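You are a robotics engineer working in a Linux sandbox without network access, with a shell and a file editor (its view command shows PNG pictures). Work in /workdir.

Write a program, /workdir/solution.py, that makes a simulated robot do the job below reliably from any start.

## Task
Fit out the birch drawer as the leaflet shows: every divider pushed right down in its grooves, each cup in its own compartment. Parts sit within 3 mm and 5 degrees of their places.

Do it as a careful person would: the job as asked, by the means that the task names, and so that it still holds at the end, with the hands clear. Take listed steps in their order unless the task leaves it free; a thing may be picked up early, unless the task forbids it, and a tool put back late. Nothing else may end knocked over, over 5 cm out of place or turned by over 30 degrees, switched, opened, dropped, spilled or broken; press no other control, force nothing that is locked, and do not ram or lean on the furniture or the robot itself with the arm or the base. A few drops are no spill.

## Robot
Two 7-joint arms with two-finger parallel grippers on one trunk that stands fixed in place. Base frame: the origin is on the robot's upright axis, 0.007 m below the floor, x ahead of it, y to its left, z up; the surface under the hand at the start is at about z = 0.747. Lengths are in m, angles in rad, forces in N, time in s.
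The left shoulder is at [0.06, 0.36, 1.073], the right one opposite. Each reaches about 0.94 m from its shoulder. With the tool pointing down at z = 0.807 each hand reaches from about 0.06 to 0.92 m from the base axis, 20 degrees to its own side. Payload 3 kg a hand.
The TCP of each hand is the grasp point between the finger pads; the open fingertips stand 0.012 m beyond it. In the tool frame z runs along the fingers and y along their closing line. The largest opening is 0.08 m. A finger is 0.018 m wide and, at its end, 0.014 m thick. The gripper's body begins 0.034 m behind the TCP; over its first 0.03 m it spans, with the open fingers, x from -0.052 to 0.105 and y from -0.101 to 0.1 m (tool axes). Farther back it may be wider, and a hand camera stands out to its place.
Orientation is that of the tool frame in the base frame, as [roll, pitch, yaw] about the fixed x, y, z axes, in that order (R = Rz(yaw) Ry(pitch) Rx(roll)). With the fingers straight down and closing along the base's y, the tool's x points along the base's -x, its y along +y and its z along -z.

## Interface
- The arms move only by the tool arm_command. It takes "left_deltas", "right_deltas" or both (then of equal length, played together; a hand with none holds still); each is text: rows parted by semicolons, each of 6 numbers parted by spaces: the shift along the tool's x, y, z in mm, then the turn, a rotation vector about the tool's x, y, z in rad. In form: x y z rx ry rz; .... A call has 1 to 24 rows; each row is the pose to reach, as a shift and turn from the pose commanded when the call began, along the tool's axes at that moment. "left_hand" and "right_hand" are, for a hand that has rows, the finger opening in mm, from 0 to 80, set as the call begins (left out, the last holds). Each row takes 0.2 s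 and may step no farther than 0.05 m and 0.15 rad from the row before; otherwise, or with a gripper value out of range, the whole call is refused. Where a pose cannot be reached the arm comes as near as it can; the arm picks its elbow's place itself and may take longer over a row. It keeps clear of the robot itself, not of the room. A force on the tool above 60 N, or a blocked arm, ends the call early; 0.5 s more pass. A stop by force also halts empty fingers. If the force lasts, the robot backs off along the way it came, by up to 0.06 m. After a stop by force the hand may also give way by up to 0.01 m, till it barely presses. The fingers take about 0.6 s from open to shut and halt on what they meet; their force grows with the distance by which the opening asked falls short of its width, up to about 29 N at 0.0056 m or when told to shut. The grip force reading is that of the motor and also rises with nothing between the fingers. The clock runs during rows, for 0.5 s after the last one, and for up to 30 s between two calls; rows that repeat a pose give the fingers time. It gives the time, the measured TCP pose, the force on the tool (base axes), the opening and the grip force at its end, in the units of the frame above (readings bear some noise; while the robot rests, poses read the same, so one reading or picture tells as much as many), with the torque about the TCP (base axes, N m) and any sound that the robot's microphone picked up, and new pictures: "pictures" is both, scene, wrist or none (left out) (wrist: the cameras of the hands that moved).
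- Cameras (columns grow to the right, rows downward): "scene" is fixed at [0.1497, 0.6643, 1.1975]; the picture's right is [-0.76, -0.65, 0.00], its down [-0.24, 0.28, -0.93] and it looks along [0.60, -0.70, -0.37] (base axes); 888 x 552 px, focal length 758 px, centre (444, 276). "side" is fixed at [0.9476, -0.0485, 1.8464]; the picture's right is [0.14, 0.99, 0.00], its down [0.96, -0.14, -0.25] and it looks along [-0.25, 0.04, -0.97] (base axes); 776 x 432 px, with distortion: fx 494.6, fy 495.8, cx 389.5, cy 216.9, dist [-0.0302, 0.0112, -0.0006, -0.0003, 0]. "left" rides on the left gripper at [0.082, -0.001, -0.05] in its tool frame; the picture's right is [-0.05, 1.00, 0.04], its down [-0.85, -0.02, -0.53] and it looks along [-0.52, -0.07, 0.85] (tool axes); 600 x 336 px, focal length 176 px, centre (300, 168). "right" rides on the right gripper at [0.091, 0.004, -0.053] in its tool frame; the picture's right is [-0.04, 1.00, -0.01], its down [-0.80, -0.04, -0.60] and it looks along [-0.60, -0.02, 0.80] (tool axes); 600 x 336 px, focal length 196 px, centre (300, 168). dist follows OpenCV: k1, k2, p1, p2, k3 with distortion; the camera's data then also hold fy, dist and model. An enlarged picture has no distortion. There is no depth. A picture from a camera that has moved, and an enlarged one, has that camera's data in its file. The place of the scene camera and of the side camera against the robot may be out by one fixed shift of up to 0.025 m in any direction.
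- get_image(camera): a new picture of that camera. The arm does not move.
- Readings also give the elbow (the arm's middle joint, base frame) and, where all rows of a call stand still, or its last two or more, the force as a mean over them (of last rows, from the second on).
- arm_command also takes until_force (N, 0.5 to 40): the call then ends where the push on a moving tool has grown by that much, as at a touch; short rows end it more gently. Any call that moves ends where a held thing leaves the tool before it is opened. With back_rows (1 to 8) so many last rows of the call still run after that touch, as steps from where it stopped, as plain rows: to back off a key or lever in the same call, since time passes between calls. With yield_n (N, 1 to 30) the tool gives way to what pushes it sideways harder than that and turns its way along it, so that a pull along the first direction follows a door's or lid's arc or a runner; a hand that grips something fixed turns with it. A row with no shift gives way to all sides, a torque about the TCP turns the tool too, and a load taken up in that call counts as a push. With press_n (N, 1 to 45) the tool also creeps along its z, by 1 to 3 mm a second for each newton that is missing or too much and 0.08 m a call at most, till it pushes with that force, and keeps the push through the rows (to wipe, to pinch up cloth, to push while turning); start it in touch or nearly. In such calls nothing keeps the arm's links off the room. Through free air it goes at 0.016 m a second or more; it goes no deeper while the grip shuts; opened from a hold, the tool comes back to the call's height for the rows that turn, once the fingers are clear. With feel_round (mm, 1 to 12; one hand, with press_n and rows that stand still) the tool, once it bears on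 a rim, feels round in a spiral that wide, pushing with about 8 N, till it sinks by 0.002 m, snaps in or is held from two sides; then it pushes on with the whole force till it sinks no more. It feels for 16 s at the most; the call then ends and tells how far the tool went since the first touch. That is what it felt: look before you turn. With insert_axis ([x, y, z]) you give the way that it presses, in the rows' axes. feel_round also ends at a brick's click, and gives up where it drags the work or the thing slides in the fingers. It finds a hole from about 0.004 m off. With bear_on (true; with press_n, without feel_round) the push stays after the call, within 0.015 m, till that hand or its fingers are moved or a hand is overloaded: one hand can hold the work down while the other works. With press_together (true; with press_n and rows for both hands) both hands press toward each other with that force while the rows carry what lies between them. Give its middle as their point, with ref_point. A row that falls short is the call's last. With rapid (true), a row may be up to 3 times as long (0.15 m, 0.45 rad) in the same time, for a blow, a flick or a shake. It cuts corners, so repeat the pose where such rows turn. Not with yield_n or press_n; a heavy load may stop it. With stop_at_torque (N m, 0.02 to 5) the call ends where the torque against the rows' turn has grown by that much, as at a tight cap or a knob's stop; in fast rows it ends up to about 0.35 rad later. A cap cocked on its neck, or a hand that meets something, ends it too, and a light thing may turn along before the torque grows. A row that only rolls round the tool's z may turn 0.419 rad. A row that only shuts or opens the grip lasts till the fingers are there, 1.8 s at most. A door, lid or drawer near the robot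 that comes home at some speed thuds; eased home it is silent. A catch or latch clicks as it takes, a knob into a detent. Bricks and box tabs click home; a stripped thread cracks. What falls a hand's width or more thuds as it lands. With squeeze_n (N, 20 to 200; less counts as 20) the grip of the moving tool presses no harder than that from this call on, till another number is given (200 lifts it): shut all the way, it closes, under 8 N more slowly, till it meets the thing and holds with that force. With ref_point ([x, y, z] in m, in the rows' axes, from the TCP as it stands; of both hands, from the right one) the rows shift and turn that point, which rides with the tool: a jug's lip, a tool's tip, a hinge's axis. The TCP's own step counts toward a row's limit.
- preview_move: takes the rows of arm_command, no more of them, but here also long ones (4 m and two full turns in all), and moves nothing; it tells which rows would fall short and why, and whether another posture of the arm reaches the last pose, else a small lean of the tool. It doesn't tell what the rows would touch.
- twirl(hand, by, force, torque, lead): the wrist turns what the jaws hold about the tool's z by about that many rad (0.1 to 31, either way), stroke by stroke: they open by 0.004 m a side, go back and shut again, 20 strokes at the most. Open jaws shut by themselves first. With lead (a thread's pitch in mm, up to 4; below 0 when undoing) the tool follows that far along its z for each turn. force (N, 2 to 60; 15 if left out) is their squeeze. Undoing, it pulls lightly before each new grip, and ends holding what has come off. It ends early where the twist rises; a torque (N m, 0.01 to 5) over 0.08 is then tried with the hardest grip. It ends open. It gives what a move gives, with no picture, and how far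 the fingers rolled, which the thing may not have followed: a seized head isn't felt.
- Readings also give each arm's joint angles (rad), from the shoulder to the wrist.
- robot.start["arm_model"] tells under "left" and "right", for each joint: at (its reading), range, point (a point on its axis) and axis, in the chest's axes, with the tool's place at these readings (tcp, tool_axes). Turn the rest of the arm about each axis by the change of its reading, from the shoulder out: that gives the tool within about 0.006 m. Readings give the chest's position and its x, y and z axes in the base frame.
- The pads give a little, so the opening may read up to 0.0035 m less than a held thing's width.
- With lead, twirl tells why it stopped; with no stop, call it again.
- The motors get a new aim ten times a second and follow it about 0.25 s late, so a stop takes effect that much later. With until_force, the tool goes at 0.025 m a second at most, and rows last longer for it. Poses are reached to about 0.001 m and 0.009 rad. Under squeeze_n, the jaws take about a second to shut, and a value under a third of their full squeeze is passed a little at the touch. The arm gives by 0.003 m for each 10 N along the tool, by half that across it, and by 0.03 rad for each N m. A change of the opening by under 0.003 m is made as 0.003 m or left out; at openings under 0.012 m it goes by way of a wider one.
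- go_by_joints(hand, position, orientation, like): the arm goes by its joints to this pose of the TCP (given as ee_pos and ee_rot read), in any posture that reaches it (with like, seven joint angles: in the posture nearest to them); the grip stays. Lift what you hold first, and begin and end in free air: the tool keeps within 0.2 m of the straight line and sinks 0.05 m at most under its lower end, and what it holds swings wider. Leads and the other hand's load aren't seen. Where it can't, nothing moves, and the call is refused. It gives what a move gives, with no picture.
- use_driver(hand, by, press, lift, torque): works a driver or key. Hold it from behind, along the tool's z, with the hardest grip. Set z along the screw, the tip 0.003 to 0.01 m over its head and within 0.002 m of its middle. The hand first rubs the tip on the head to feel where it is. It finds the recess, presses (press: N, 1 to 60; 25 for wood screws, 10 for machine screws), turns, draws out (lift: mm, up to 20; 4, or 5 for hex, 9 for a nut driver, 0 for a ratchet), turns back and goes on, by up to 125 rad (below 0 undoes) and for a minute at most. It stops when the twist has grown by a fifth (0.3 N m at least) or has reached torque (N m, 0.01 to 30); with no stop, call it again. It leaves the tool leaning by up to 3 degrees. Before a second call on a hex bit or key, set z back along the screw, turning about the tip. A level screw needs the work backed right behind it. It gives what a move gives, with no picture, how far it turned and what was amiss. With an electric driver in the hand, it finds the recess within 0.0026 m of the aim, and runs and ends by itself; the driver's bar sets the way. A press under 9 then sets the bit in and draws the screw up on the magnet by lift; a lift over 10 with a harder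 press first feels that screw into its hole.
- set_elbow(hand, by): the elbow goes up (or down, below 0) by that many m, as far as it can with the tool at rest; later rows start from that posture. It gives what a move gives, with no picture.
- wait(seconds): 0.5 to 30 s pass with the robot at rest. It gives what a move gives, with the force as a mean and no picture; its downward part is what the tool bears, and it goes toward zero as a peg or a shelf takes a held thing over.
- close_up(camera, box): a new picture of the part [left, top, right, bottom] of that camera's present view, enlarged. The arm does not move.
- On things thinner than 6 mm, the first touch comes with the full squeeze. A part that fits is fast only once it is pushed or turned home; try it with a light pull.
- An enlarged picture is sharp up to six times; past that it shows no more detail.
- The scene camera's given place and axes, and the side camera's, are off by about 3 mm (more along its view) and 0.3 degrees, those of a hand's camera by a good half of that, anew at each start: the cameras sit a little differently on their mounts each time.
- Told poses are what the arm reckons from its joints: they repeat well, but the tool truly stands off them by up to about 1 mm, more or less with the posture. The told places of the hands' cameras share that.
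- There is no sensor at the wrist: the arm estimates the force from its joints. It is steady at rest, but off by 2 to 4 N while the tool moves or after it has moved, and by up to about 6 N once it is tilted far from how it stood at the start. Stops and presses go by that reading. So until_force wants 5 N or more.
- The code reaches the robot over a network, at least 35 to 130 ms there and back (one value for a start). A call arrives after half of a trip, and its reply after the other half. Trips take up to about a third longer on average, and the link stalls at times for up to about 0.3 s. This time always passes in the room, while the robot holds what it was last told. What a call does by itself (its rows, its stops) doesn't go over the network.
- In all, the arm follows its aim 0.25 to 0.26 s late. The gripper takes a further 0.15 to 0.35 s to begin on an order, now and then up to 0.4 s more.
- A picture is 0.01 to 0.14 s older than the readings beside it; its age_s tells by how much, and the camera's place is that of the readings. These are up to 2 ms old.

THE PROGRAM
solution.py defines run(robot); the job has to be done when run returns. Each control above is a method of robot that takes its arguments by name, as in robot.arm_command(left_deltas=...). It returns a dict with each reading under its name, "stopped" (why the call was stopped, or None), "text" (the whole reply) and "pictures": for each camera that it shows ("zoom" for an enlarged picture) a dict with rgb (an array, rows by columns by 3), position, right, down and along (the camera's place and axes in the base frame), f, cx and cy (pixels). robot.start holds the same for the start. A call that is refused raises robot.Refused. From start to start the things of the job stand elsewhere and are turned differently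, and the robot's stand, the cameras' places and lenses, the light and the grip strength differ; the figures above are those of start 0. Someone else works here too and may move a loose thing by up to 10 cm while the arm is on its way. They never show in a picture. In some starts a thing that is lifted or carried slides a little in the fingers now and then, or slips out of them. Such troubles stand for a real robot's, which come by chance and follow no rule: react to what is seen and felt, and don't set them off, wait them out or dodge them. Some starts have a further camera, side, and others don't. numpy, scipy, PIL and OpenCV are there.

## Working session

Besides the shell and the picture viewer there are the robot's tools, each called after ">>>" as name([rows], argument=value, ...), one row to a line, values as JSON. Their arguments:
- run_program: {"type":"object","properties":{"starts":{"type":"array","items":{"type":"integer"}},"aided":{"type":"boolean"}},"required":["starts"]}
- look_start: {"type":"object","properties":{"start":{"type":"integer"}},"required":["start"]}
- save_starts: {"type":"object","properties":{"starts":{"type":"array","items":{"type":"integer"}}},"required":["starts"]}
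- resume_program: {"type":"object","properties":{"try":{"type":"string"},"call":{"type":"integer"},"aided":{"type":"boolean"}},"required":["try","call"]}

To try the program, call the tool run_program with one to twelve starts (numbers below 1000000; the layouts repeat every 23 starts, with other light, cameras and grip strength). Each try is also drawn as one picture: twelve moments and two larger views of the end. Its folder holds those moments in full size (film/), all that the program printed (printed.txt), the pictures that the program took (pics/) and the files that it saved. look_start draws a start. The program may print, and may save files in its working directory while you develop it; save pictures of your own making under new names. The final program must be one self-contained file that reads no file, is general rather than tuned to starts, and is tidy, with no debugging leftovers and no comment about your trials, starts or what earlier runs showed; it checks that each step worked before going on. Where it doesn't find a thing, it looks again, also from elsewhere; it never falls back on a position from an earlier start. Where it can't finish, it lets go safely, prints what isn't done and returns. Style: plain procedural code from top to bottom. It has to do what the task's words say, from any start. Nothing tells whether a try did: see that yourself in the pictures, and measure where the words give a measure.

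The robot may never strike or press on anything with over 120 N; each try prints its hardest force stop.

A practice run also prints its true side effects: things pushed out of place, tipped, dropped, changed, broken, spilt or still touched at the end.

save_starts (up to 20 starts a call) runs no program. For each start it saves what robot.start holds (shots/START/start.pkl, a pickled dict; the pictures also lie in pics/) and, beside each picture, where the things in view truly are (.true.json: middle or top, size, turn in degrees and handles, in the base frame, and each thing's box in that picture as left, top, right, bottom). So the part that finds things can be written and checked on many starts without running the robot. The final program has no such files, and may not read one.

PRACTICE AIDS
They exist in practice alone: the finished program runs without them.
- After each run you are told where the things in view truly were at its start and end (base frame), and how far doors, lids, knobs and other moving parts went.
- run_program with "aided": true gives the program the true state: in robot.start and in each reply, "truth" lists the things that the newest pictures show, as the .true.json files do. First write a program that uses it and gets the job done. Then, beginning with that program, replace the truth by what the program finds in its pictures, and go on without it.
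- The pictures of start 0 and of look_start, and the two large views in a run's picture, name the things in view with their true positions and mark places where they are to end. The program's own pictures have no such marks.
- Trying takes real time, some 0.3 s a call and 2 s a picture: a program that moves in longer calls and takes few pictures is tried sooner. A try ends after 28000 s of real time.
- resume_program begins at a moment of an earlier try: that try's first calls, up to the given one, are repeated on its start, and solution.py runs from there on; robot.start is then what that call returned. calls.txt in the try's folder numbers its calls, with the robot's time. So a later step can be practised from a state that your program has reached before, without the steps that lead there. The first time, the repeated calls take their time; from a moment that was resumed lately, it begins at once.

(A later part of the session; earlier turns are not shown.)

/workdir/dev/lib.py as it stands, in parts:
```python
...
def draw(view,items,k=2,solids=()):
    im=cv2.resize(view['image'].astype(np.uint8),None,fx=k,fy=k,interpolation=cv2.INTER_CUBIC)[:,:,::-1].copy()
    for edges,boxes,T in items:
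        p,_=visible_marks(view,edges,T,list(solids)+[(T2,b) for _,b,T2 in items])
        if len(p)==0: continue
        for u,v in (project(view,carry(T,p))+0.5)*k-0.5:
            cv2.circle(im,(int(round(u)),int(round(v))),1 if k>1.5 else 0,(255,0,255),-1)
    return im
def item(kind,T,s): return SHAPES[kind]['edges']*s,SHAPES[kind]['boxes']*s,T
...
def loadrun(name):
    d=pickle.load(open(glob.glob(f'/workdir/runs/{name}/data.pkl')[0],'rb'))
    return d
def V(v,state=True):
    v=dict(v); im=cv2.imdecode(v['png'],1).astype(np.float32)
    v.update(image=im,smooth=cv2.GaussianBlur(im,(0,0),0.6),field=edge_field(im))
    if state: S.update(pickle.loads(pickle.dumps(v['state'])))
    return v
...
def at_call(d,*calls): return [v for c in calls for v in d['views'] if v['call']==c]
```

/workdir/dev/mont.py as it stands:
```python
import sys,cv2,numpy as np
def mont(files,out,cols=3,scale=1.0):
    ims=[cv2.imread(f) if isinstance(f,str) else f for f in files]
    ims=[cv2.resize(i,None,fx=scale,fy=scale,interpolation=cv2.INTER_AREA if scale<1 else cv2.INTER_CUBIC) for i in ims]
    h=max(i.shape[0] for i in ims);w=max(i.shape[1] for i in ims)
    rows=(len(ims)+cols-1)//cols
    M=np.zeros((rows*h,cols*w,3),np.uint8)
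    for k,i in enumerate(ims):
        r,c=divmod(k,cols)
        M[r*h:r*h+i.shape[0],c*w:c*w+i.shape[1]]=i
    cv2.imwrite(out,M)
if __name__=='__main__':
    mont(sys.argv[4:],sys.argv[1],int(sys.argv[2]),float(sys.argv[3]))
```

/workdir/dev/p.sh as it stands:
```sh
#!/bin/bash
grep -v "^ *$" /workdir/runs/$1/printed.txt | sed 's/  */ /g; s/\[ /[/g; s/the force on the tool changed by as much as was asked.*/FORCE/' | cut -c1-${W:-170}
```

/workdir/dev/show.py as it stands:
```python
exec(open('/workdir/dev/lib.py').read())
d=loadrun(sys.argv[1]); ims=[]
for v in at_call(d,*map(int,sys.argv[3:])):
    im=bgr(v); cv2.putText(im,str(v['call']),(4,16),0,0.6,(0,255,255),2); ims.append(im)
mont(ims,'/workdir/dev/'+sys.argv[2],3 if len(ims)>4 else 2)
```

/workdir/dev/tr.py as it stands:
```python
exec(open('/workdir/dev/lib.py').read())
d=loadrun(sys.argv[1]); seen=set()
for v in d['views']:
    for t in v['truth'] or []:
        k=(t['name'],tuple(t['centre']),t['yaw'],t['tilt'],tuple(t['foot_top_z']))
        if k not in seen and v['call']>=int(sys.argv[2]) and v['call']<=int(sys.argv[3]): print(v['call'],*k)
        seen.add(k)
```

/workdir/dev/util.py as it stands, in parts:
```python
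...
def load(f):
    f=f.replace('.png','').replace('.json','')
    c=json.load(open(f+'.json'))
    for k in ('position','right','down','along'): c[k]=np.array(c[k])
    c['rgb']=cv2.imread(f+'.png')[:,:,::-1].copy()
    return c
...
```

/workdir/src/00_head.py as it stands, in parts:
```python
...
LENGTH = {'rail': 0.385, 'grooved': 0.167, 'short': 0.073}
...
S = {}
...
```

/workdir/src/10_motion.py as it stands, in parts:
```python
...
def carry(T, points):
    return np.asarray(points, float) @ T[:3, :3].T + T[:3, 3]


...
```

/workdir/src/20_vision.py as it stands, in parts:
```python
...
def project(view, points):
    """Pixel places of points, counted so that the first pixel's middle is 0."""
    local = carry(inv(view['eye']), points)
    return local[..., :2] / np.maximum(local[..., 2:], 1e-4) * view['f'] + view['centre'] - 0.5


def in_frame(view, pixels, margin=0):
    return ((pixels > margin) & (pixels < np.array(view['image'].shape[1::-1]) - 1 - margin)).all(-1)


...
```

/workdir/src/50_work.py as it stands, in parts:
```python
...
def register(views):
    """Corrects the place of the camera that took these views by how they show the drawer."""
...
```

```bash
cd /workdir && W=150 dev/p.sh 012_start24 | head -100
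```

```text
[2] calib left 0.9759036144578314 [-2.53 -1.05 -0.81 -0. -1.33 -1.21]
[4] calib right 0.9782608695652174 [-3.47 -1.56 2.19 0.58 0.72 -1.93]
[9] leaflet 0.59 [959.62 -152.49 738.5 ] -7.0
[9] drawer [691.84 -81.79 738.5 ] 435.91027250744185
[9] [{'name': 'birch drawer', 'centre': [0.692, -0.081, 0.772], 'size': [0.435, 0.284, 0.066], 'yaw': -101.0, 'tilt': 0, 'foot_top_z': [0.739, 0.805]}
[34] rail relay right cost 15.0 [-194.22 0. 43.55] pitch -0.20 roll 0.25
[36] relocate rail [2.37 0.08 0. -0. 0. 0.22] 0.93
[38] shut 0.0107 [-0.9 -0.5 -0.2] 21.6
[42] down [0.6 0.7 2.1] [0.19 -0.53 -0.39 -2.31 -1. -3.51]
[44] rail direct right cost 0.4 [-0. 0. 38.55] pitch -0.00 roll 0.00
[46] relocate rail [-1.36 -0.98 0. -0. -0. -4.15] 0.96
[48] shut 0.0109 [-0.5 -0.8 -0.9] 21.1
[52] drawer [-0.34 1.51 1.21 0.55 0.76 -1.77] 0.95
[54] register [0.13 -1.67 -1.09 -2.17 -3. 3.62] 0.81
[54] held [-0.84 -0.3 2.18 -0.3 -0.23 -3.19] 0.60
[54] seat [0. 0. 0. -0. -0. -0.] span 0.0
[55] A [-0.83 0.14 2.17 -0.78 0.08 8.94] [-1.8 -1.4 -2.7]
[56] B [-0.98 -0.84 -3.22 -0.94 -0.48 2.73] [0.8 0. -2.8]
[57] D [0.05 -0.16 -3.61 0.05 -0.23 -4.72] [-0.4 0.7 -3. ]
[59] register [-0.03 -0.99 -1.17 -3.18 -2.54 3.59] 0.80
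[59] held [-0.42 -0. -0.95 -0.02 7.73 0. ] 0.60
[59] D2 [-0.36 -0.16 -6.16 -0.36 -0.23 -4.07] [-0.4 0.7 -3. ]
[60] E [0.85 -0.2 -59.22 0.85 -0.27 -59.62] [-2. 2.2 1.2]
[60] depth -0.1
[63] grooved divider direct left cost 1.0 [21.58 0. 38.55] pitch -0.00 roll 0.00
[66] relocate grooved [-0.41 -0.01 -0. 0. -0. -3.71] 0.88
[68] shut 0.0109 [-1.6 2.2 0.5] 20.9
[72] drawer [0.14 -0.74 -0.77 -4.16 -0.37 2.65] 0.94
[73] register [-1.01 3.37 -1.11 7.55 -1.86 -3.75] 0.83
[73] held [-0.5 0.03 1.23 -0.25 0.65 -1.36] 0.85
[73] seat [-0.46 -0.1 -0. 0. -0. 1.14] span 0.9
[74] A [-0.89 -0.22 1.53 -0.88 -0.91 12.87] [-0.6 1.5 0. ]
[75] B [-1.59 0.21 -3.97 -1.59 -0.11 7.37] [-1.4 1.4 -1.3]
[76] D [-0.23 0.06 -15.7 -0.23 0.09 -5.08] [-1.3 2. -1.6]
[77] register [-0.51 2.33 -0.34 4.98 -0.12 0.52] 0.87
[77] held [0.76 0. -1.09 0.01 -5.05 -0. ] 0.75
[77] D2 [0.53 0.06 -16.34 0.54 0.09 -6.63] [-1.3 2. -1.6]
[78] REPLY stopped in row 10 (left hand): FORCE
[78] E [-0.22 -0.02 -44.84 -0.22 0.38 -35.13] [0.4 1.4 1.2]
[78] depth 14.0
[81] grooved divider direct left cost 1.0 [21.58 0. 38.55] pitch -0.00 roll 0.00
[84] relocate grooved [-0.31 0.14 -0. 0. -0. -4.45] 0.88
[86] shut 0.0109 [-1.1 -0.3 -0.1] 21.6
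[90] drawer [0.36 0.01 -0.36 0.61 0.35 -0.48] 0.94
[91] register [-0.42 2.49 -0.06 4.48 -4.6 -2.23] 0.83
[91] held [0.1 0.08 1.5 -0.13 -3.36 -1.19] 0.78
[91] seat [-0.43 -0.14 -0. 0. -0. 1.54] span 0.9
[92] A [-0.62 -0.23 1.92 -0.62 -0.96 11.88] [-0.1 1.1 -0.8]
[93] B [-0.58 0.22 -3.56 -0.58 -0.15 7.66] [-2. -0.3 -1.3]
[94] D [0.49 0.44 -15.76 0.49 0.43 -5.08] [-1.5 1.3 -2.4]
[95] register [-0.55 1.93 0.23 3.79 -1.43 -0.81] 0.84
[95] held [0.19 -0. -0.94 -0. -2.26 0. ] 0.70
[95] D2 [0.68 0.44 -16.49 0.68 0.43 -6.22] [-1.5 1.3 -2.4]
[96] REPLY stopped in row 9 (left hand): FORCE
[96] E [0.22 -0.1 -43.79 0.22 0.07 -33.52] [-0.3 0.2 0.4]
[96] depth 15.3
[99] grooved divider direct left cost 1.0 [21.58 0. 38.55] pitch -0.00 roll 0.00
[102] relocate grooved [0.03 0.49 -0. -0. -0. -2.03] 0.91
[104] shut 0.0109 [-1.6 2.5 2. ] 21.2
[108] drawer [-0.03 -0.42 -0.07 0.7 -0.86 0.3 ] 0.92
[109] register [-0.32 2.11 0.35 4.45 -0.22 -1.83] 0.77
[109] held [0.24 0.02 0.42 -0.13 -1.05 -1.19] 0.67
[109] seat [-0.38 -0.25 -0. -0. -0. 2.77] span 0.8
[110] A [-0.28 -0.06 1.01 -0.28 0.74 12.49] [-1.8 1.8 -1.9]
[111] B [-1.31 -0.25 -4.63 -1.3 0.02 7.21] [-1.5 0.9 -1.4]
[112] D [0.04 -0.24 -16.25 0.04 -0.88 -5.67] [-1.8 2.4 -0.9]
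[113] register [-0.34 2.34 0.45 3.88 -1.06 -1.43] 0.75
[113] held [0.37 -0. -0.82 -0. -1.04 0. ] 0.77
[113] D2 [0.41 -0.24 -16.97 0.41 -0.88 -6.58] [-1.8 2.4 -0.9]
[114] REPLY stopped in row 10 (left hand): FORCE
[114] E [-0.23 0.06 -45.62 -0.23 -0.75 -34.32] [-0.6 0.5 1.2]
[114] depth 14.0
[117] grooved divider direct left cost 1.5 [21.58 0. 38.55] pitch -0.10 roll 0.00
[120] relocate grooved [-0.59 0.77 -0. 0. -0. -3.16] 0.93
[122] shut 0.0109 [-1.3 1.7 0.2] 20.9
[126] drawer [0.64 -0.47 -0.43 0.53 -0.11 1.84] 0.92
[127] register [-0.29 2.6 0.83 3.38 -0.82 -2.27] 0.81
[127] held [0.13 -0.17 0.96 -0.32 3.71 2.47] 0.75
[127] seat [-0.52 -0.35 0. -0. 0. 3.86] span 1.1
[128] A [-0.96 0.66 2.01 -0.95 0.16 13.61] [-1.3 1.4 -2.7]
[129] B [-0.98 -0.04 -2.71 -0.98 -0.57 7.63] [-1.2 1. -1.5]
[130] D [-0.01 -0.45 -15.25 -0.01 -0.26 -4.55] [-1. 2.2 0.1]
[131] register [-0.27 2.28 1. 3.99 -0.24 -1.3 ] 0.79
[131] held [0.09 -0. -0.67 -0. 2.21 0. ] 0.83
[131] D2 [0.08 -0.45 -16.11 0.08 -0.26 -5.02] [-1. 2.2 0.1]
[132] REPLY stopped in row 10 (left hand): FORCE
[132] E [-1.04 0.22 -44.15 -1.04 0.42 -32.7 ] [0.3 1.1 0.2]
[132] depth 15.5
[135] back divider direct right cost 3.4 [12.95 0. 38.55] pitch 0.40 roll 0.00
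[139] relocate short [-0.48 -0.05 0. -0. 0. -1.85] 0.88
[141] shut 0.0109 [-1.7 -0.5 0.2] 20.9
[146] drawer [-0.71 0.8 2.06 0.24 0.64 -1.01] 0.95
[147] register [0.28 -2.81 -1.8 -2.12 -0.46 -0.06] 0.77
[147] held [-0.49 -0.03 2.21 2.06 -0.32 -2.83] 0.99
[147] seat [0.05 0.05 -0. 0. 0. 1.32] span 0.1
[148] A [0.88 0.5 1.62 0.88 0.23 12.56] [-0.3 -1. -1.7]
[149] B [1.31 -0.09 -3.42 1.31 0.04 7.29] [-0.7 0.3 -2.5]
[150] D [0.74 -0.12 -15.67 0.74 0.01 -4.89] [-0.2 0.3 -3.1]
[151] register [0.75 -2.71 -2.47 1.54 -1.23 1.34] 0.83
[151] held [0.25 0. 0.05 0. -3.7 0. ] 0.96
```

View /workdir/start0/pics/000_scene.png

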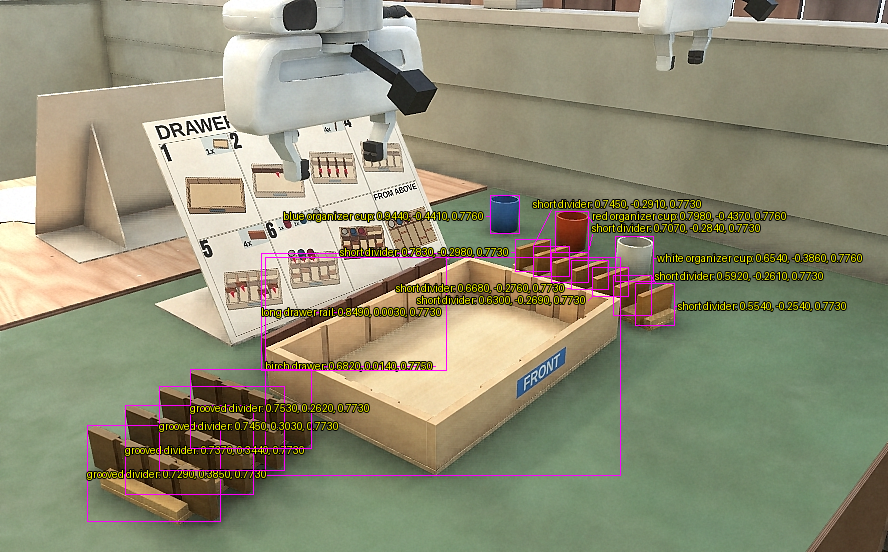

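```bash
cd /workdir && for r in 24 29; do echo == $r; W=120 dev/p.sh 012_start$r | grep -E "FORCE|depth| E | cup |direct|relay"; done; echo; W=120 dev/p.sh 011_start0 | grep -E "FORCE|depth| E "
```

```text
== 24
[34] rail relay right cost 15.0 [-194.22 0. 43.55] pitch -0.20 roll 0.25
[44] rail direct right cost 0.4 [-0. 0. 38.55] pitch -0.00 roll 0.00
[60] E [0.85 -0.2 -59.22 0.85 -0.27 -59.62] [-2. 2.2 1.2]
[60] depth -0.1
[63] grooved divider direct left cost 1.0 [21.58 0. 38.55] pitch -0.00 roll 0.00
[78] REPLY stopped in row 10 (left hand): FORCE
[78] E [-0.22 -0.02 -44.84 -0.22 0.38 -35.13] [0.4 1.4 1.2]
[78] depth 14.0
[81] grooved divider direct left cost 1.0 [21.58 0. 38.55] pitch -0.00 roll 0.00
[96] REPLY stopped in row 9 (left hand): FORCE
[96] E [0.22 -0.1 -43.79 0.22 0.07 -33.52] [-0.3 0.2 0.4]
[96] depth 15.3
[99] grooved divider direct left cost 1.0 [21.58 0. 38.55] pitch -0.00 roll 0.00
[114] REPLY stopped in row 10 (left hand): FORCE
[114] E [-0.23 0.06 -45.62 -0.23 -0.75 -34.32] [-0.6 0.5 1.2]
[114] depth 14.0
[117] grooved divider direct left cost 1.5 [21.58 0. 38.55] pitch -0.10 roll 0.00
[132] REPLY stopped in row 10 (left hand): FORCE
[132] E [-1.04 0.22 -44.15 -1.04 0.42 -32.7 ] [0.3 1.1 0.2]
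[132] depth 15.5
[135] back divider direct right cost 3.4 [12.95 0. 38.55] pitch 0.40 roll 0.00
[152] REPLY stopped in row 12 (right hand): FORCE
[152] E [1. -0.21 -54.38 1. 0.09 -42.99] [-1.8 0.1 1.4]
[152] depth 5.3
[155] back divider direct right cost 1.1 [-0. 0. 38.55] pitch -0.10 roll 0.00
[170] E [-0.83 0.07 -58.7 -0.83 -0.32 -48.13] [-2. -0.3 2.1]
[170] depth 0.5
[173] back divider direct right cost 0.3 [-0. 0. 38.55] pitch -0.00 roll 0.00
[188] E [-0.96 -0.23 -58.46 -0.96 -0.25 -47.59] [-0.5 -0.5 2.6]
[188] depth 0.9
[191] cross divider direct right cost 0.6 [-0. 0. 38.55] pitch -0.00 roll 0.00
[206] E [-0.56 -0.01 -58.56 -0.56 0.13 -47.35] [-2.7 -0.9 4. ]
[206] depth 1.0
[209] cross divider direct right cost 0.4 [-0. 0. 38.55] pitch -0.00 roll 0.00
[224] E [-0.31 0.37 -47.98 -0.31 0.22 -47.72] [-2.9 -0.5 5.6]
[224] depth 0.7
[227] cross divider direct right cost 0.4 [-0. 0. 38.55] pitch -0.00 roll 0.00
[242] REPLY stopped in row 12 (right hand): FORCE
[242] E [-0.58 0.33 -47.47 -0.58 0.21 -47.96] [-1.4 0.1 0.1]
[242] depth 0.8
[245] cross divider direct right cost 0.5 [-0. 0. 38.55] pitch -0.00 roll 0.00
[260] REPLY stopped in row 12 (right hand): FORCE
[260] E [-0.44 0.53 -58.63 -0.44 0.61 -48.1 ] [-0.7 -0.1 -0.3]
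[260] depth 0.6
[263] white cup direct right cost 2.6 [0. 29.56 64.74] pitch -0.40 roll 0.00
[266] relocate cup [1.27 1.02 0. -0. -0. -0. ] 0.65
[274] REPLY stopped in row 17 (right hand): FORCE
[274] cup [0.16 -0.25 2.17 1.18 -1.8 -4.31] [-2.3 0.4 0.5]
[277] blue cup direct right cost 0.8 [0. 29.56 64.74] pitch -0.00 roll 0.00
[280] relocate cup [0.26 0.35 0. -0. -0. 0. ] 0.51
[288] cup [0.12 -0.37 1.2 -2.65 6.08 3.99] [-1.5 -0.5 3.1]
[291] red cup direct right cost 0.0 [0. 29.56 64.74] pitch -0.00 roll 0.00
[294] relocate cup [0.83 1.05 0. -0. -0. -0. ] 0.44
[302] cup [1.49 -1.01 2.15 -12.34 -7.64 -1.59] [-1.4 0.2 4.5]
== 29
[34] rail relay left cost 6.6 [58.35 0. 40.27] pitch -0.40 roll 0.05
[43] REPLY stopped in row 5 (left hand): FORCE
[45] rail direct left cost 0.4 [0. 0. 35.27] pitch -0.00 roll 0.00
[61] E [-0.86 -0.01 -55.41 -0.86 -0.52 -56.13] [-0.8 0.2 4. ]
[61] depth -0.4
[64] grooved divider direct left cost 1.1 [20.12 0. 35.27] pitch -0.00 roll 0.00
[79] E [-1.25 0.01 -55.4 -1.24 0.15 -44.52] [-0.9 2.2 6.4]
[79] depth 0.3
[82] grooved divider direct left cost 1.1 [20.12 0. 35.27] pitch -0.00 roll 0.00
[97] E [-0.3 0.2 -55.86 -0.3 -0.42 -46.04] [-0.6 -0.2 6.9]
[97] depth -0.7
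[100] grooved divider direct left cost 1.1 [20.12 0. 35.27] pitch -0.00 roll 0.00
[115] E [-1.48 0.35 -55.23 -1.47 -0.36 -43.47] [-0.7 0.9 6.1]
[115] depth 1.0
[118] grooved divider direct left cost 1.1 [20.12 0. 35.27] pitch -0.00 roll 0.00
[133] REPLY stopped in row 11 (left hand): FORCE
[133] E [-0.88 -0.3 -48.77 -0.87 -0.01 -37.52] [0. -0.3 -6. ]
[133] depth 7.2
[136] back divider direct left cost 1.0 [0. 0. 35.27] pitch -0.10 roll 0.00
[151] E [0.26 -0.25 -54.71 0.27 -0.5 -44.76] [-1.3 0.2 10.4]
[151] depth 0.6
[154] back divider direct right cost 0.6 [-0. 0. 35.27] pitch -0.00 roll 0.00
[169] E [-1.33 -0.57 -54.58 -1.33 -0.57 -44.84] [-0.5 1.3 6.1]
[169] depth 0.6
[172] back divider direct right cost 0.3 [-0. 0. 35.27] pitch -0.00 roll 0.00
[187] REPLY stopped in row 12 (right hand): FORCE
[187] E [-0.92 -0.2 -54.17 -0.92 -0.48 -44.47] [0.1 1.2 2. ]
[187] depth 1.0
[190] cross divider direct right cost 0.4 [-0. 0. 35.27] pitch -0.00 roll 0.00
[206] E [-0.27 0.15 -55.38 -0.27 0.05 -44.96] [0.4 0.1 7.5]
[206] depth 0.1
[209] cross divider direct right cost 0.4 [-0. 0. 35.27] pitch -0.00 roll 0.00
[225] E [-1. 0.56 -44.78 -1. 0.54 -44.77] [-2.5 0.1 10.6]
[225] depth 0.5
[228] cross divider direct right cost 0.5 [-0. 0. 35.27] pitch -0.00 roll 0.00
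[243] REPLY stopped in row 12 (right hand): FORCE
[243] E [-0.71 0.23 -44.42 -0.71 0.13 -44.47] [-0.5 1.5 5. ]
[243] depth 0.8
[246] cross divider direct right cost 0.5 [-0. 0. 35.27] pitch -0.00 roll 0.00
[261] REPLY stopped in row 12 (right hand): FORCE
[261] E [-0.02 0.4 -54.57 -0.02 0.41 -44.65] [0.4 2.4 3.4]
[261] depth 0.7
[264] white cup direct right cost 1.7 [0. 27.56 60.36] pitch -0.20 roll 0.00
[267] relocate cup [-0.19 -0.4 0. -0. -0. 0. ] 0.95
[275] cup [-0.35 -0.04 1.12 -2.57 -1.82 1.78] [0.4 0.3 5.8]
[278] blue cup direct right cost 0.2 [0. 27.56 60.36] pitch -0.00 roll 0.00
[281] relocate cup [-0.61 -0.14 0. -0. -0. 0. ] 0.92
[289] cup [0.36 -0.13 1.22 -1.55 -3.34 -1.11] [1. 2.1 5. ]
[292] red cup relay right cost 1.7 [0. 27.56 60.36] pitch -0.30 roll 0.00
[295] relocate cup [-0.23 -0.93 0. -0. -0. 0. ] 0.91
[303] red cup direct right cost 0.0 [0. 27.56 60.36] pitch -0.00 roll 0.00
[305] relocate cup [3. 0.84 -0. 0. 0. 0. ] 0.92
[313] cup [2.05 -0.12 2.73 -5.89 -9.94 -2.57] [-0.8 1.7 8. ]

[37] E [-0.16 -0.77 -50.99 -0.16 -0.53 -51.28] [-2.5 2.1 3.8]
[37] depth -0.3
[55] REPLY stopped in row 11 (left hand): FORCE
[55] E [-0.71 -0.03 -50.17 -0.71 0.29 -40.93] [-1.6 0. 2.2]
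[55] depth 0.7
[73] REPLY stopped in row 11 (left hand): FORCE
[73] E [0.11 0.22 -50.19 0.11 -0.01 -41.57] [-1.3 0.4 0.4]
[73] depth 0.4
[91] REPLY stopped in row 12 (left hand): FORCE
[91] E [-0.71 -0.15 -50.44 -0.71 0.02 -40.98] [0.5 0.2 0.4]
[91] depth 0.5
[109] REPLY stopped in row 11 (left hand): FORCE
[109] E [-1.21 -0.03 -50.41 -1.21 0.06 -40.86] [-1.1 1.2 0.2]
[109] depth 0.6
[127] E [0.87 -0.15 -50.31 0.87 -0.44 -41.53] [-3. 3.2 5.7]
[127] depth 0.3
[145] E [-0.56 -0.5 -50.83 -0.56 -0.61 -41.39] [-2.6 -0.8 6.2]
[145] depth 0.1
[163] E [-0.73 -0.37 -50.5 -0.73 -0.36 -41.06] [-0.7 -1. 5.4]
[163] depth 0.5
[181] E [-0.6 0.5 -50.78 -0.6 0.52 -41.34] [-1.8 -1.8 4.7]
[181] depth 0.2
[199] E [-0.3 0.09 -41.08 -0.3 0.13 -41.53] [-3.2 -1. 7.1]
[199] depth 0.3
[217] REPLY stopped in row 11 (right hand): FORCE
[217] E [-0.72 0.12 -40.85 -0.72 0.16 -41.23] [-0.3 0.7 0.7]
[217] depth 0.6
[235] E [-0.2 0.43 -50.33 -0.2 0.17 -41.26] [-4. -0.3 7.3]
[235] depth 0.4
[262] REPLY stopped in row 23 (left hand): FORCE
[275] REPLY stopped in row 4 (right hand): FORCE
[288] REPLY stopped in row 9 (left hand): FORCE
[302] REPLY stopped in row 9 (right hand): FORCE
```

```bash
cd /workdir && for r in 23 25 26 27 34; do echo == $r; W=190 dev/p.sh 012_start$r | tail -n +3 | grep -v "name"; done
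```

```text
== 23
[9] leaflet 0.67 [918.58 -46.59 747.15] -1.0
[9] drawer [681.74 12.34 747.15] 373.30243833801285
[34] rail relay left cost 8.0 [72.07 0. 36.58] pitch -0.30 roll 0.10
[37] relocate rail [0.14 0.53 -0. 0. -0. 7.55] 0.98
[39] shut 0.0091 [0.3 1.1 -1.5] 33.2
[43] down [1.1 -0.6 0. ] [-0.34 -0.53 0.13 -4.07 -2. -1.55]
[45] rail direct left cost 0.4 [0. 0. 31.58] pitch -0.00 roll 0.00
[47] relocate rail [-0.09 0.36 -0. 0. -0. 1.89] 0.98
[49] shut 0.0091 [0. 0.8 -0.6] 32.8
[51] REPLY stopped in row 4 (left hand): the held thing left the tool; the commanded pose is now the measured one stopped in row 4 (left hand): the held thing left the tool; the commanded po
[51] STUCK way
== 25
[9] leaflet 0.59 [922.08 -109.43 743.5 ] -1.0
[9] drawer [628.13 -35.28 743.5 ] 404.928178109283
[34] rail relay right cost 10.5 [-98.23 0. 35.1 ] pitch -0.10 roll 0.30
[36] relocate rail [0.99 -0.55 0. 0. 0. 8.78] 0.88
[37] REPLY stopped in row 2 (right hand): FORCE
[37] STUCK met
== 26
[9] leaflet 0.71 [954.42 -36.89 735.54] -5.0
[9] drawer [666.46 -56.29 735.54] 389.7163713025317
[34] rail relay left cost 7.7 [55.95 0. 38.41] pitch -0.10 roll 0.20
[37] relocate rail [-0.13 -0.33 -0. -0. -0. 10.04] 0.92
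[39] shut 0.0088 [-1.8 -1.5 1.1] 61.0
[43] down [-1.2 0. 3.4] [0.26 0.28 -0.07 0.93 8. 3.45]
[45] rail direct right cost 0.4 [-0. 0. 33.41] pitch -0.00 roll 0.00
[48] relocate rail [0.46 -1.06 -0. -0. 0. 2.01] 0.98
[50] shut 0.0097 [0.2 -0.3 0.3] 61.0
[54] drawer [0.48 0.72 0.04 -1.39 1.35 -0.02] 0.93
[56] register [-0.08 -0.54 -1.28 -4.38 -0.86 -1.66] 0.67
[56] held [0.06 -0.13 1.34 -0.02 -7.45 3. ] 0.82
[56] seat [0. 0. 0. 0. 0. -0.] span -0.0
[57] A [-1.64 -0.47 1.86 -1.6 0.6 7.49] [-0.6 0.3 -0.8]
[58] B [-1.62 -0.88 0.38 -1.62 0.19 1.55] [0.7 -4.1 3.3]
[59] D [0.03 -0.61 0.11 0.04 -2.9 2.04] [1.9 -1.9 9.1]
[61] register [0.42 0.73 -0.58 0.78 -0.29 -1.4 ] 0.62
[61] held [-0.91 -0. -1.44 -0.01 -4.29 -0. ] 0.82
[61] D2 [-0.89 -0.62 -0.53 -0.88 -2.92 -0.19] [1.9 -1.9 9.1]
[61] STUCK missed the groove
== 27
[9] leaflet 0.71 [930.69 -309.75 737.37] -18.0
[9] drawer [667.53 -221.29 737.37] 404.74488613978644
[36] rail direct right cost 1.4 [-0. 0. 35.08] pitch -0.10 roll 0.00
[38] relocate rail [0.31 -0.88 -0. 0. -0. -0.98] 0.92
[40] shut 0.0099 [-0.7 0.7 0.8] 65.9
[44] drawer [1.33 0.01 1.35 4.95 -0.57 -2.56] 0.96
[46] register [-1.56 0.48 -1.27 -3.86 -0.36 2.95] 0.81
[46] held [0.74 0.03 2.2 0.44 -4.35 3.28] 0.56
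[46] seat [-0. -0. 0. 0. -0. -0.] span 0.0
[47] A [-0.35 -1.04 2.72 -0.32 -0.29 7.2 ] [-2.1 2.5 -1.5]
[48] B [-1.4 -1.96 -4.92 -1.31 0.33 3.04] [-0.2 -0.9 -0.5]
[49] D [-1.31 -0.81 -7.03 -1.25 -1.22 0.15] [-1.9 -0.9 2.1]
[51] register [-1.5 0.51 -1.29 -4.13 -0.75 2.3 ] 0.81
[51] held [-0.25 -0. -0.1 -0. 1.81 0. ] 0.63
[51] D2 [-1.57 -0.81 -7.47 -1.49 -1.22 0.41] [-1.9 -0.9 2.1]
[51] STUCK missed the groove
== 34
[9] leaflet 0.74 [901.15 76.38 746.28] -6.000000000000001
[9] drawer [704.99 25.58 746.28] 430.11837312925235
[34] STUCK no way to take the rail
```

```bash
cd /workdir && python3 dev/show.py 012_start26 b1.png 54 55 56 60 61 62 63 && python3 dev/tr.py 012_start26 50 70 | grep -E "rail|birch"
```

```text
54 long drawer rail (0.712, -0.056, 0.831) 89.0 0 (0.809, 0.854)
60 birch drawer (0.667, -0.054, 0.765) 89.0 0 (0.736, 0.795)
60 long drawer rail (0.714, -0.055, 0.816) 89.0 0 (0.794, 0.838)
```

View /workdir/dev/b1.png

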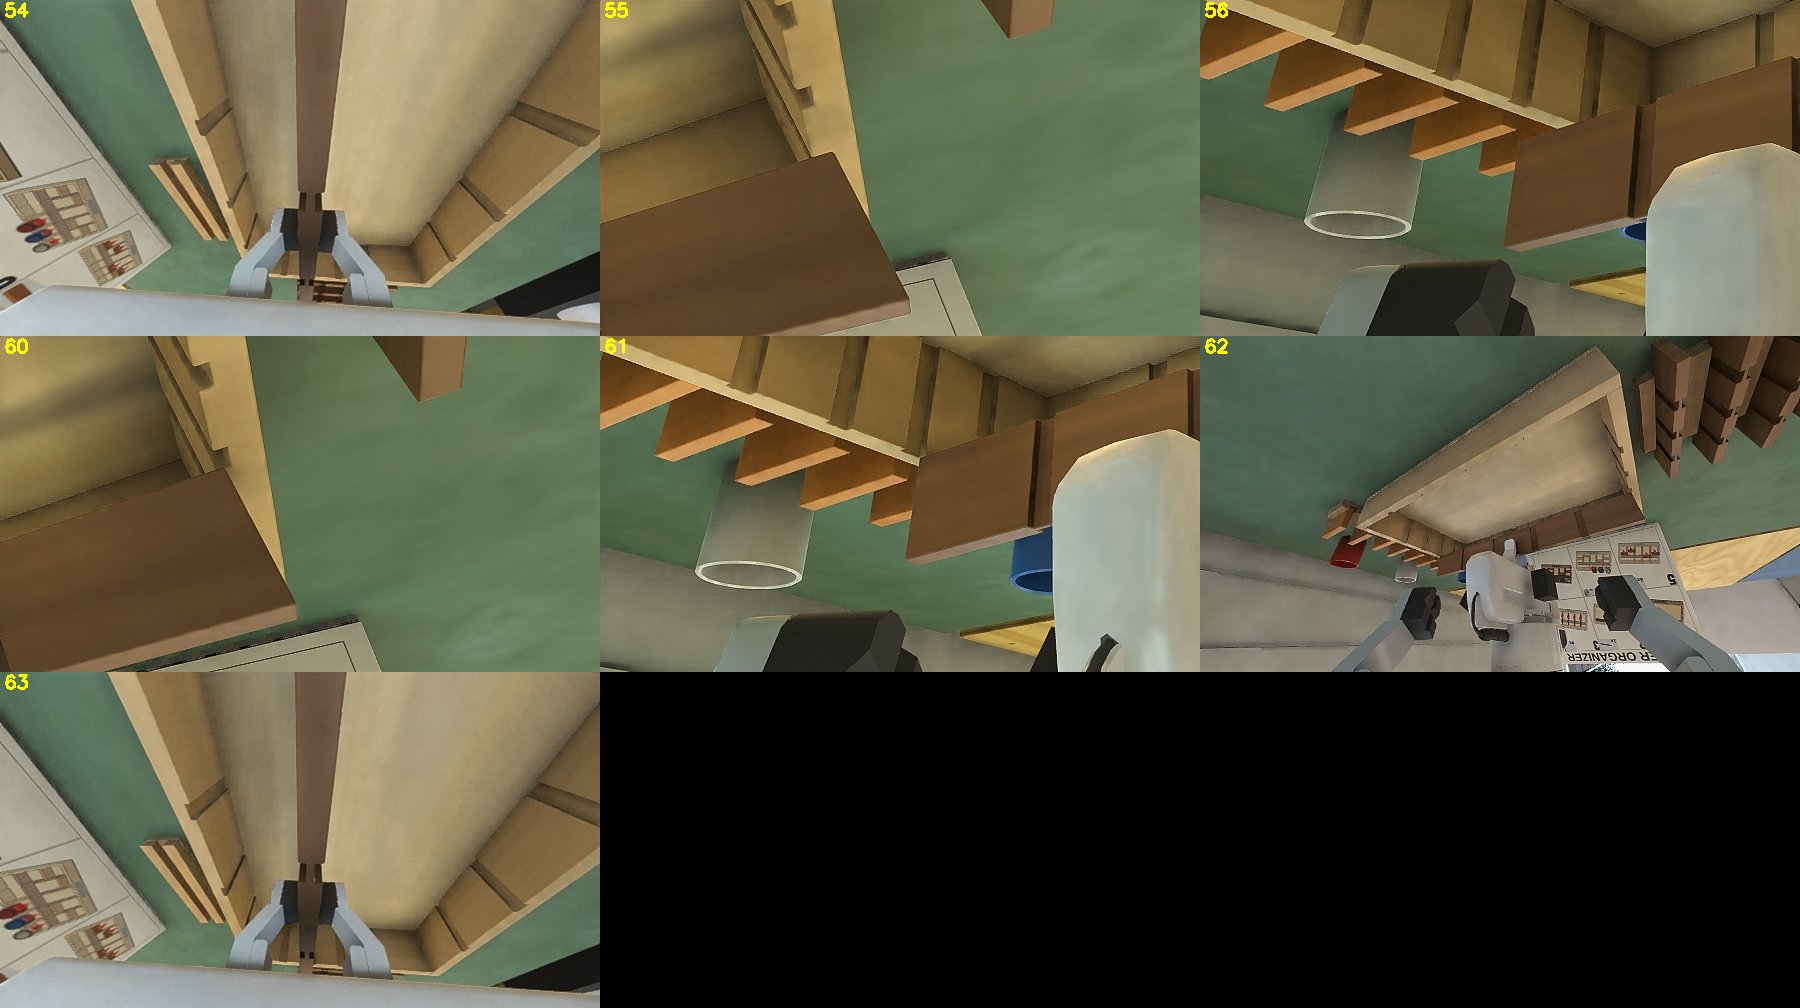

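```bash
cd /workdir && python3 dev/tr.py 012_start26 0 70 | grep -E "birch"; cat > dev/t16.py <<'E'
exec(open('/workdir/dev/lib.py').read())
d=loadrun(sys.argv[1]); ims=[]
calls=list(map(int,sys.argv[2:]))
vs=[V(v) for v in at_call(d,*calls)]
S.update(d['state'])
th=[t for t in S['things'] if 'held' in t][0]
register(vs)
for v in vs:
    im=draw(v,[item('drawer',S['drawer']['T'],S['scale']),item(th['kind'],th['T'],S['scale'])],k=3)
    ims.append(im)
    ims.append(cv2.resize(v['image'].astype(np.uint8),None,fx=3,fy=3,interpolation=cv2.INTER_CUBIC)[:,:,::-1])
    half=LENGTH[th['kind']]/2*S['scale']
    p=project(v,carry(th['T'],[[half,0,0],[-half,0,0]])); p=p[in_frame(v,p)][0]*3
    x,y=int(np.clip(p[0]-350,0,1100)),int(np.clip(p[1]-250,0,500))
    ims[-2:]=[i[y:y+500,x:x+700] for i in ims[-2:]]
mont(ims,'/workdir/dev/b2.png',2)
E
python3 dev/t16.py 012_start26 60 61
```

```text
2 birch drawer (0.667, -0.055, 0.765) 89.0 0 (0.736, 0.795)
60 birch drawer (0.667, -0.054, 0.765) 89.0 0 (0.736, 0.795)
   register [ 0.3756  0.7142 -0.5664  0.9271 -0.4162 -1.1398] 0.62
```

View /workdir/dev/b2.png

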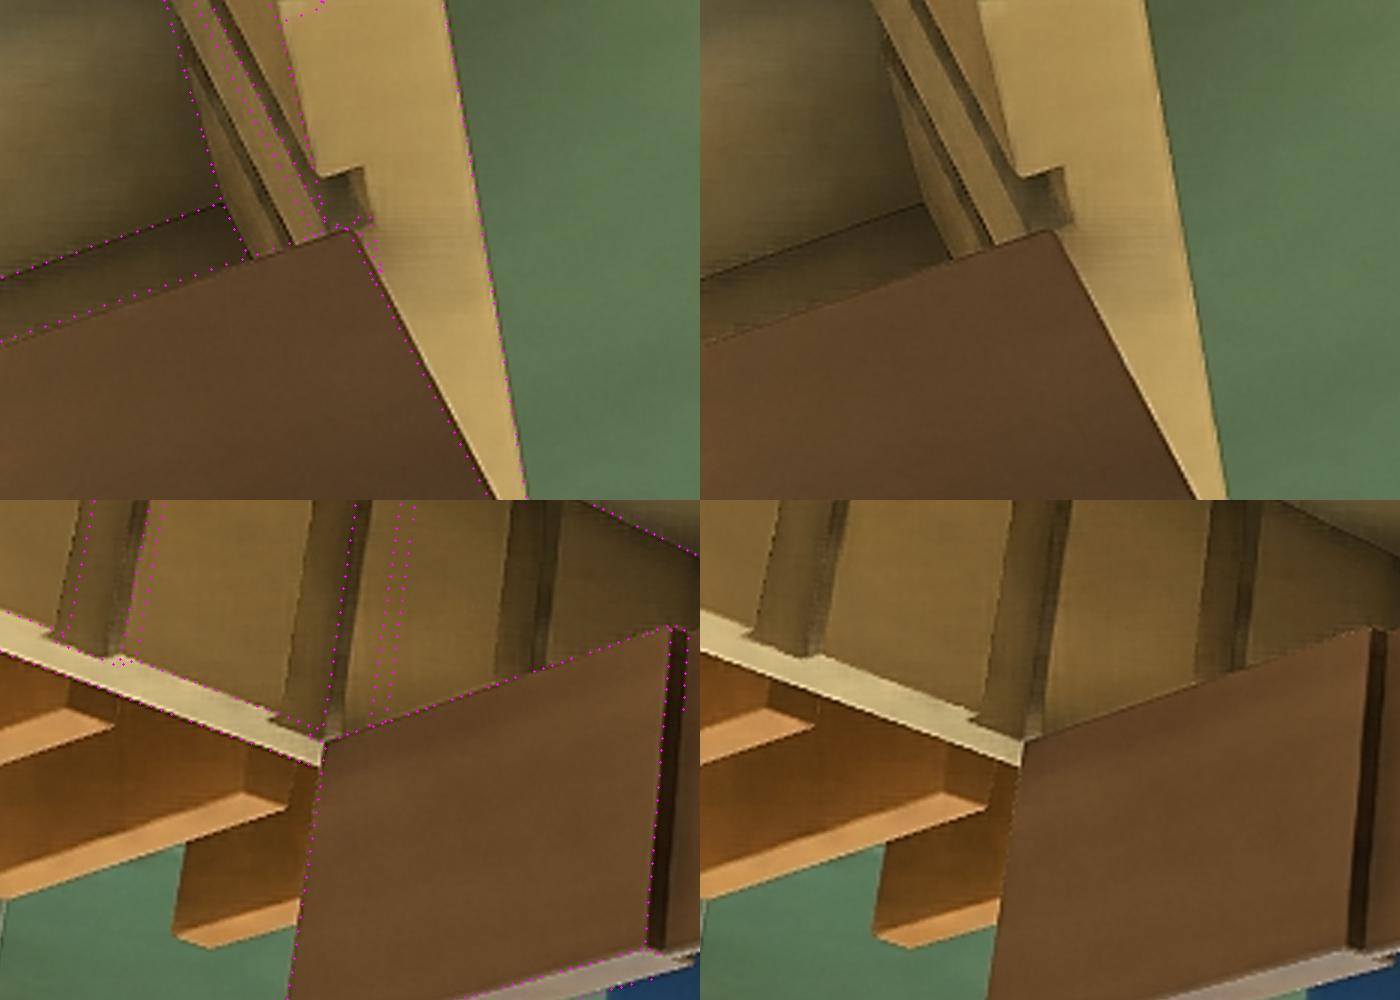

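```bash
cd /workdir && cat > dev/t17.py <<'E'
import glob,json,pickle
for i in range(12):
    for f in glob.glob(f'/workdir/shots/{i}/pics/*scene*.true.json'):
        print(i,[(t['yaw'],t['size']) for t in json.load(open(f))['things'] if t['name']=='birch drawer'])
for f in sorted(glob.glob('/workdir/runs/012*/data.pkl')):
    d=pickle.load(open(f,'rb')); print(f,[(t['yaw'],t['size']) for t in d['truth'] if t['name']=='birch drawer'])
E
python3 dev/t17.py; ls runs/003_start3 runs/003_start3/pics; cat dev/mont.py
```

```text
0 [(-88.0, [0.374, 0.244, 0.056])]
1 [(-101.0, [0.435, 0.284, 0.066])]
2 [(-91.0, [0.405, 0.264, 0.061])]
3 [(89.0, [0.389, 0.254, 0.059])]
4 [(-94.0, [0.404, 0.264, 0.061])]
5 [(-95.0, [0.378, 0.247, 0.057])]
6 [(-87.0, [0.406, 0.265, 0.061])]
7 [(100.0, [0.388, 0.254, 0.059])]
8 [(-98.0, [0.431, 0.281, 0.065])]
9 [(-90.0, [0.419, 0.274, 0.063])]
10 [(-95.0, [0.407, 0.266, 0.061])]
11 [(-96.0, [0.43, 0.281, 0.065])]
/workdir/runs/012_start23/data.pkl [(-88.0, [0.374, 0.244, 0.056])]
/workdir/runs/012_start24/data.pkl [(-101.0, [0.435, 0.284, 0.066])]
/workdir/runs/012_start25/data.pkl [(-91.0, [0.405, 0.264, 0.061])]
/workdir/runs/012_start26/data.pkl [(89.0, [0.389, 0.254, 0.059])]
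/workdir/runs/012_start27/data.pkl [(-94.0, [0.404, 0.264, 0.061])]
/workdir/runs/012_start29/data.pkl [(-87.0, [0.406, 0.265, 0.061])]
/workdir/runs/012_start34/data.pkl [(-96.0, [0.43, 0.281, 0.065])]
runs/003_start3:
calls.txt
film
film.png
pics
printed.txt
solution.py

runs/003_start3/pics:
000_left.json
000_left.png
000_right.json
000_right.png
000_scene.json
000_scene.png
000_side.json
000_side.png
005_left.json
005_left.png
006_right.json
006_right.png
009_left.json
009_left.png
010_zoom.json
010_zoom.png
import sys,cv2,numpy as np
def mont(files,out,cols=3,scale=1.0):
    ims=[cv2.imread(f) if isinstance(f,str) else f for f in files]
    ims=[cv2.resize(i,None,fx=scale,fy=scale,interpolation=cv2.INTER_AREA if scale<1 else cv2.INTER_CUBIC) for i in ims]
    h=max(i.shape[0] for i in ims);w=max(i.shape[1] for i in ims)
    rows=(len(ims)+cols-1)//cols
    M=np.zeros((rows*h,cols*w,3),np.uint8)
    for k,i in enumerate(ims):
        r,c=divmod(k,cols)
        M[r*h:r*h+i.shape[0],c*w:c*w+i.shape[1]]=i
    cv2.imwrite(out,M)
if __name__=='__main__':
    mont(sys.argv[4:],sys.argv[1],int(sys.argv[2]),float(sys.argv[3]))
```

>>> save_starts(starts=[23,24,25,26,27,28,29,30,31,32,33,34,46,47,48,49,50,51,52,53])

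```text
shots/23: start.pkl, pics/000_scene.true.json, pics/000_right.true.json, pics/000_left.true.json, pics/000_side.true.json
shots/24: start.pkl, pics/000_scene.true.json, pics/000_right.true.json, pics/000_left.true.json, pics/000_side.true.json
shots/25: start.pkl, pics/000_scene.true.json, pics/000_right.true.json, pics/000_left.true.json, pics/000_side.true.json
shots/26: start.pkl, pics/000_scene.true.json, pics/000_right.true.json, pics/000_left.true.json, pics/000_side.true.json
shots/27: start.pkl, pics/000_scene.true.json, pics/000_right.true.json, pics/000_left.true.json, pics/000_side.true.json
shots/28: start.pkl, pics/000_scene.true.json, pics/000_right.true.json, pics/000_left.true.json, pics/000_side.true.json
shots/29: start.pkl, pics/000_scene.true.json, pics/000_right.true.json, pics/000_left.true.json, pics/000_side.true.json
shots/30: start.pkl, pics/000_scene.true.json, pics/000_right.true.json, pics/000_left.true.json, pics/000_side.true.json
shots/31: start.pkl, pics/000_scene.true.json, pics/000_right.true.json, pics/000_left.true.json, pics/000_side.true.json
shots/32: start.pkl, pics/000_scene.true.json, pics/000_right.true.json, pics/000_left.true.json, pics/000_side.true.json
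shots/33: start.pkl, pics/000_scene.true.json, pics/000_right.true.json, pics/000_left.true.json, pics/000_side.true.json
shots/34: start.pkl, pics/000_scene.true.json, pics/000_right.true.json, pics/000_left.true.json, pics/000_side.true.json
shots/46: start.pkl, pics/000_scene.true.json, pics/000_right.true.json, pics/000_left.true.json, pics/000_side.true.json
shots/47: start.pkl, pics/000_scene.true.json, pics/000_right.true.json, pics/000_left.true.json, pics/000_side.true.json
shots/48: start.pkl, pics/000_scene.true.json, pics/000_right.true.json, pics/000_left.true.json, pics/000_side.true.json
shots/49: start.pkl, pics/000_scene.true.json, pics/000_right.true.json, pics/000_left.true.json, pics/000_side.true.json
shots/50: start.pkl, pics/000_scene.true.json, pics/000_right.true.json, pics/000_left.true.json, pics/000_side.true.json
shots/51: start.pkl, pics/000_scene.true.json, pics/000_right.true.json, pics/000_left.true.json, pics/000_side.true.json
shots/52: start.pkl, pics/000_scene.true.json, pics/000_right.true.json, pics/000_left.true.json, pics/000_side.true.json
shots/53: start.pkl, pics/000_scene.true.json, pics/000_right.true.json, pics/000_left.true.json, pics/000_side.true.json
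```

```bash
cd /workdir && python3 dev/mont.py dev/b1.png 2 1.0 shots/26/pics/000_scene.png shots/30/pics/000_scene.png shots/49/pics/000_scene.png shots/50/pics/000_scene.png
```

```text
(no output)
```

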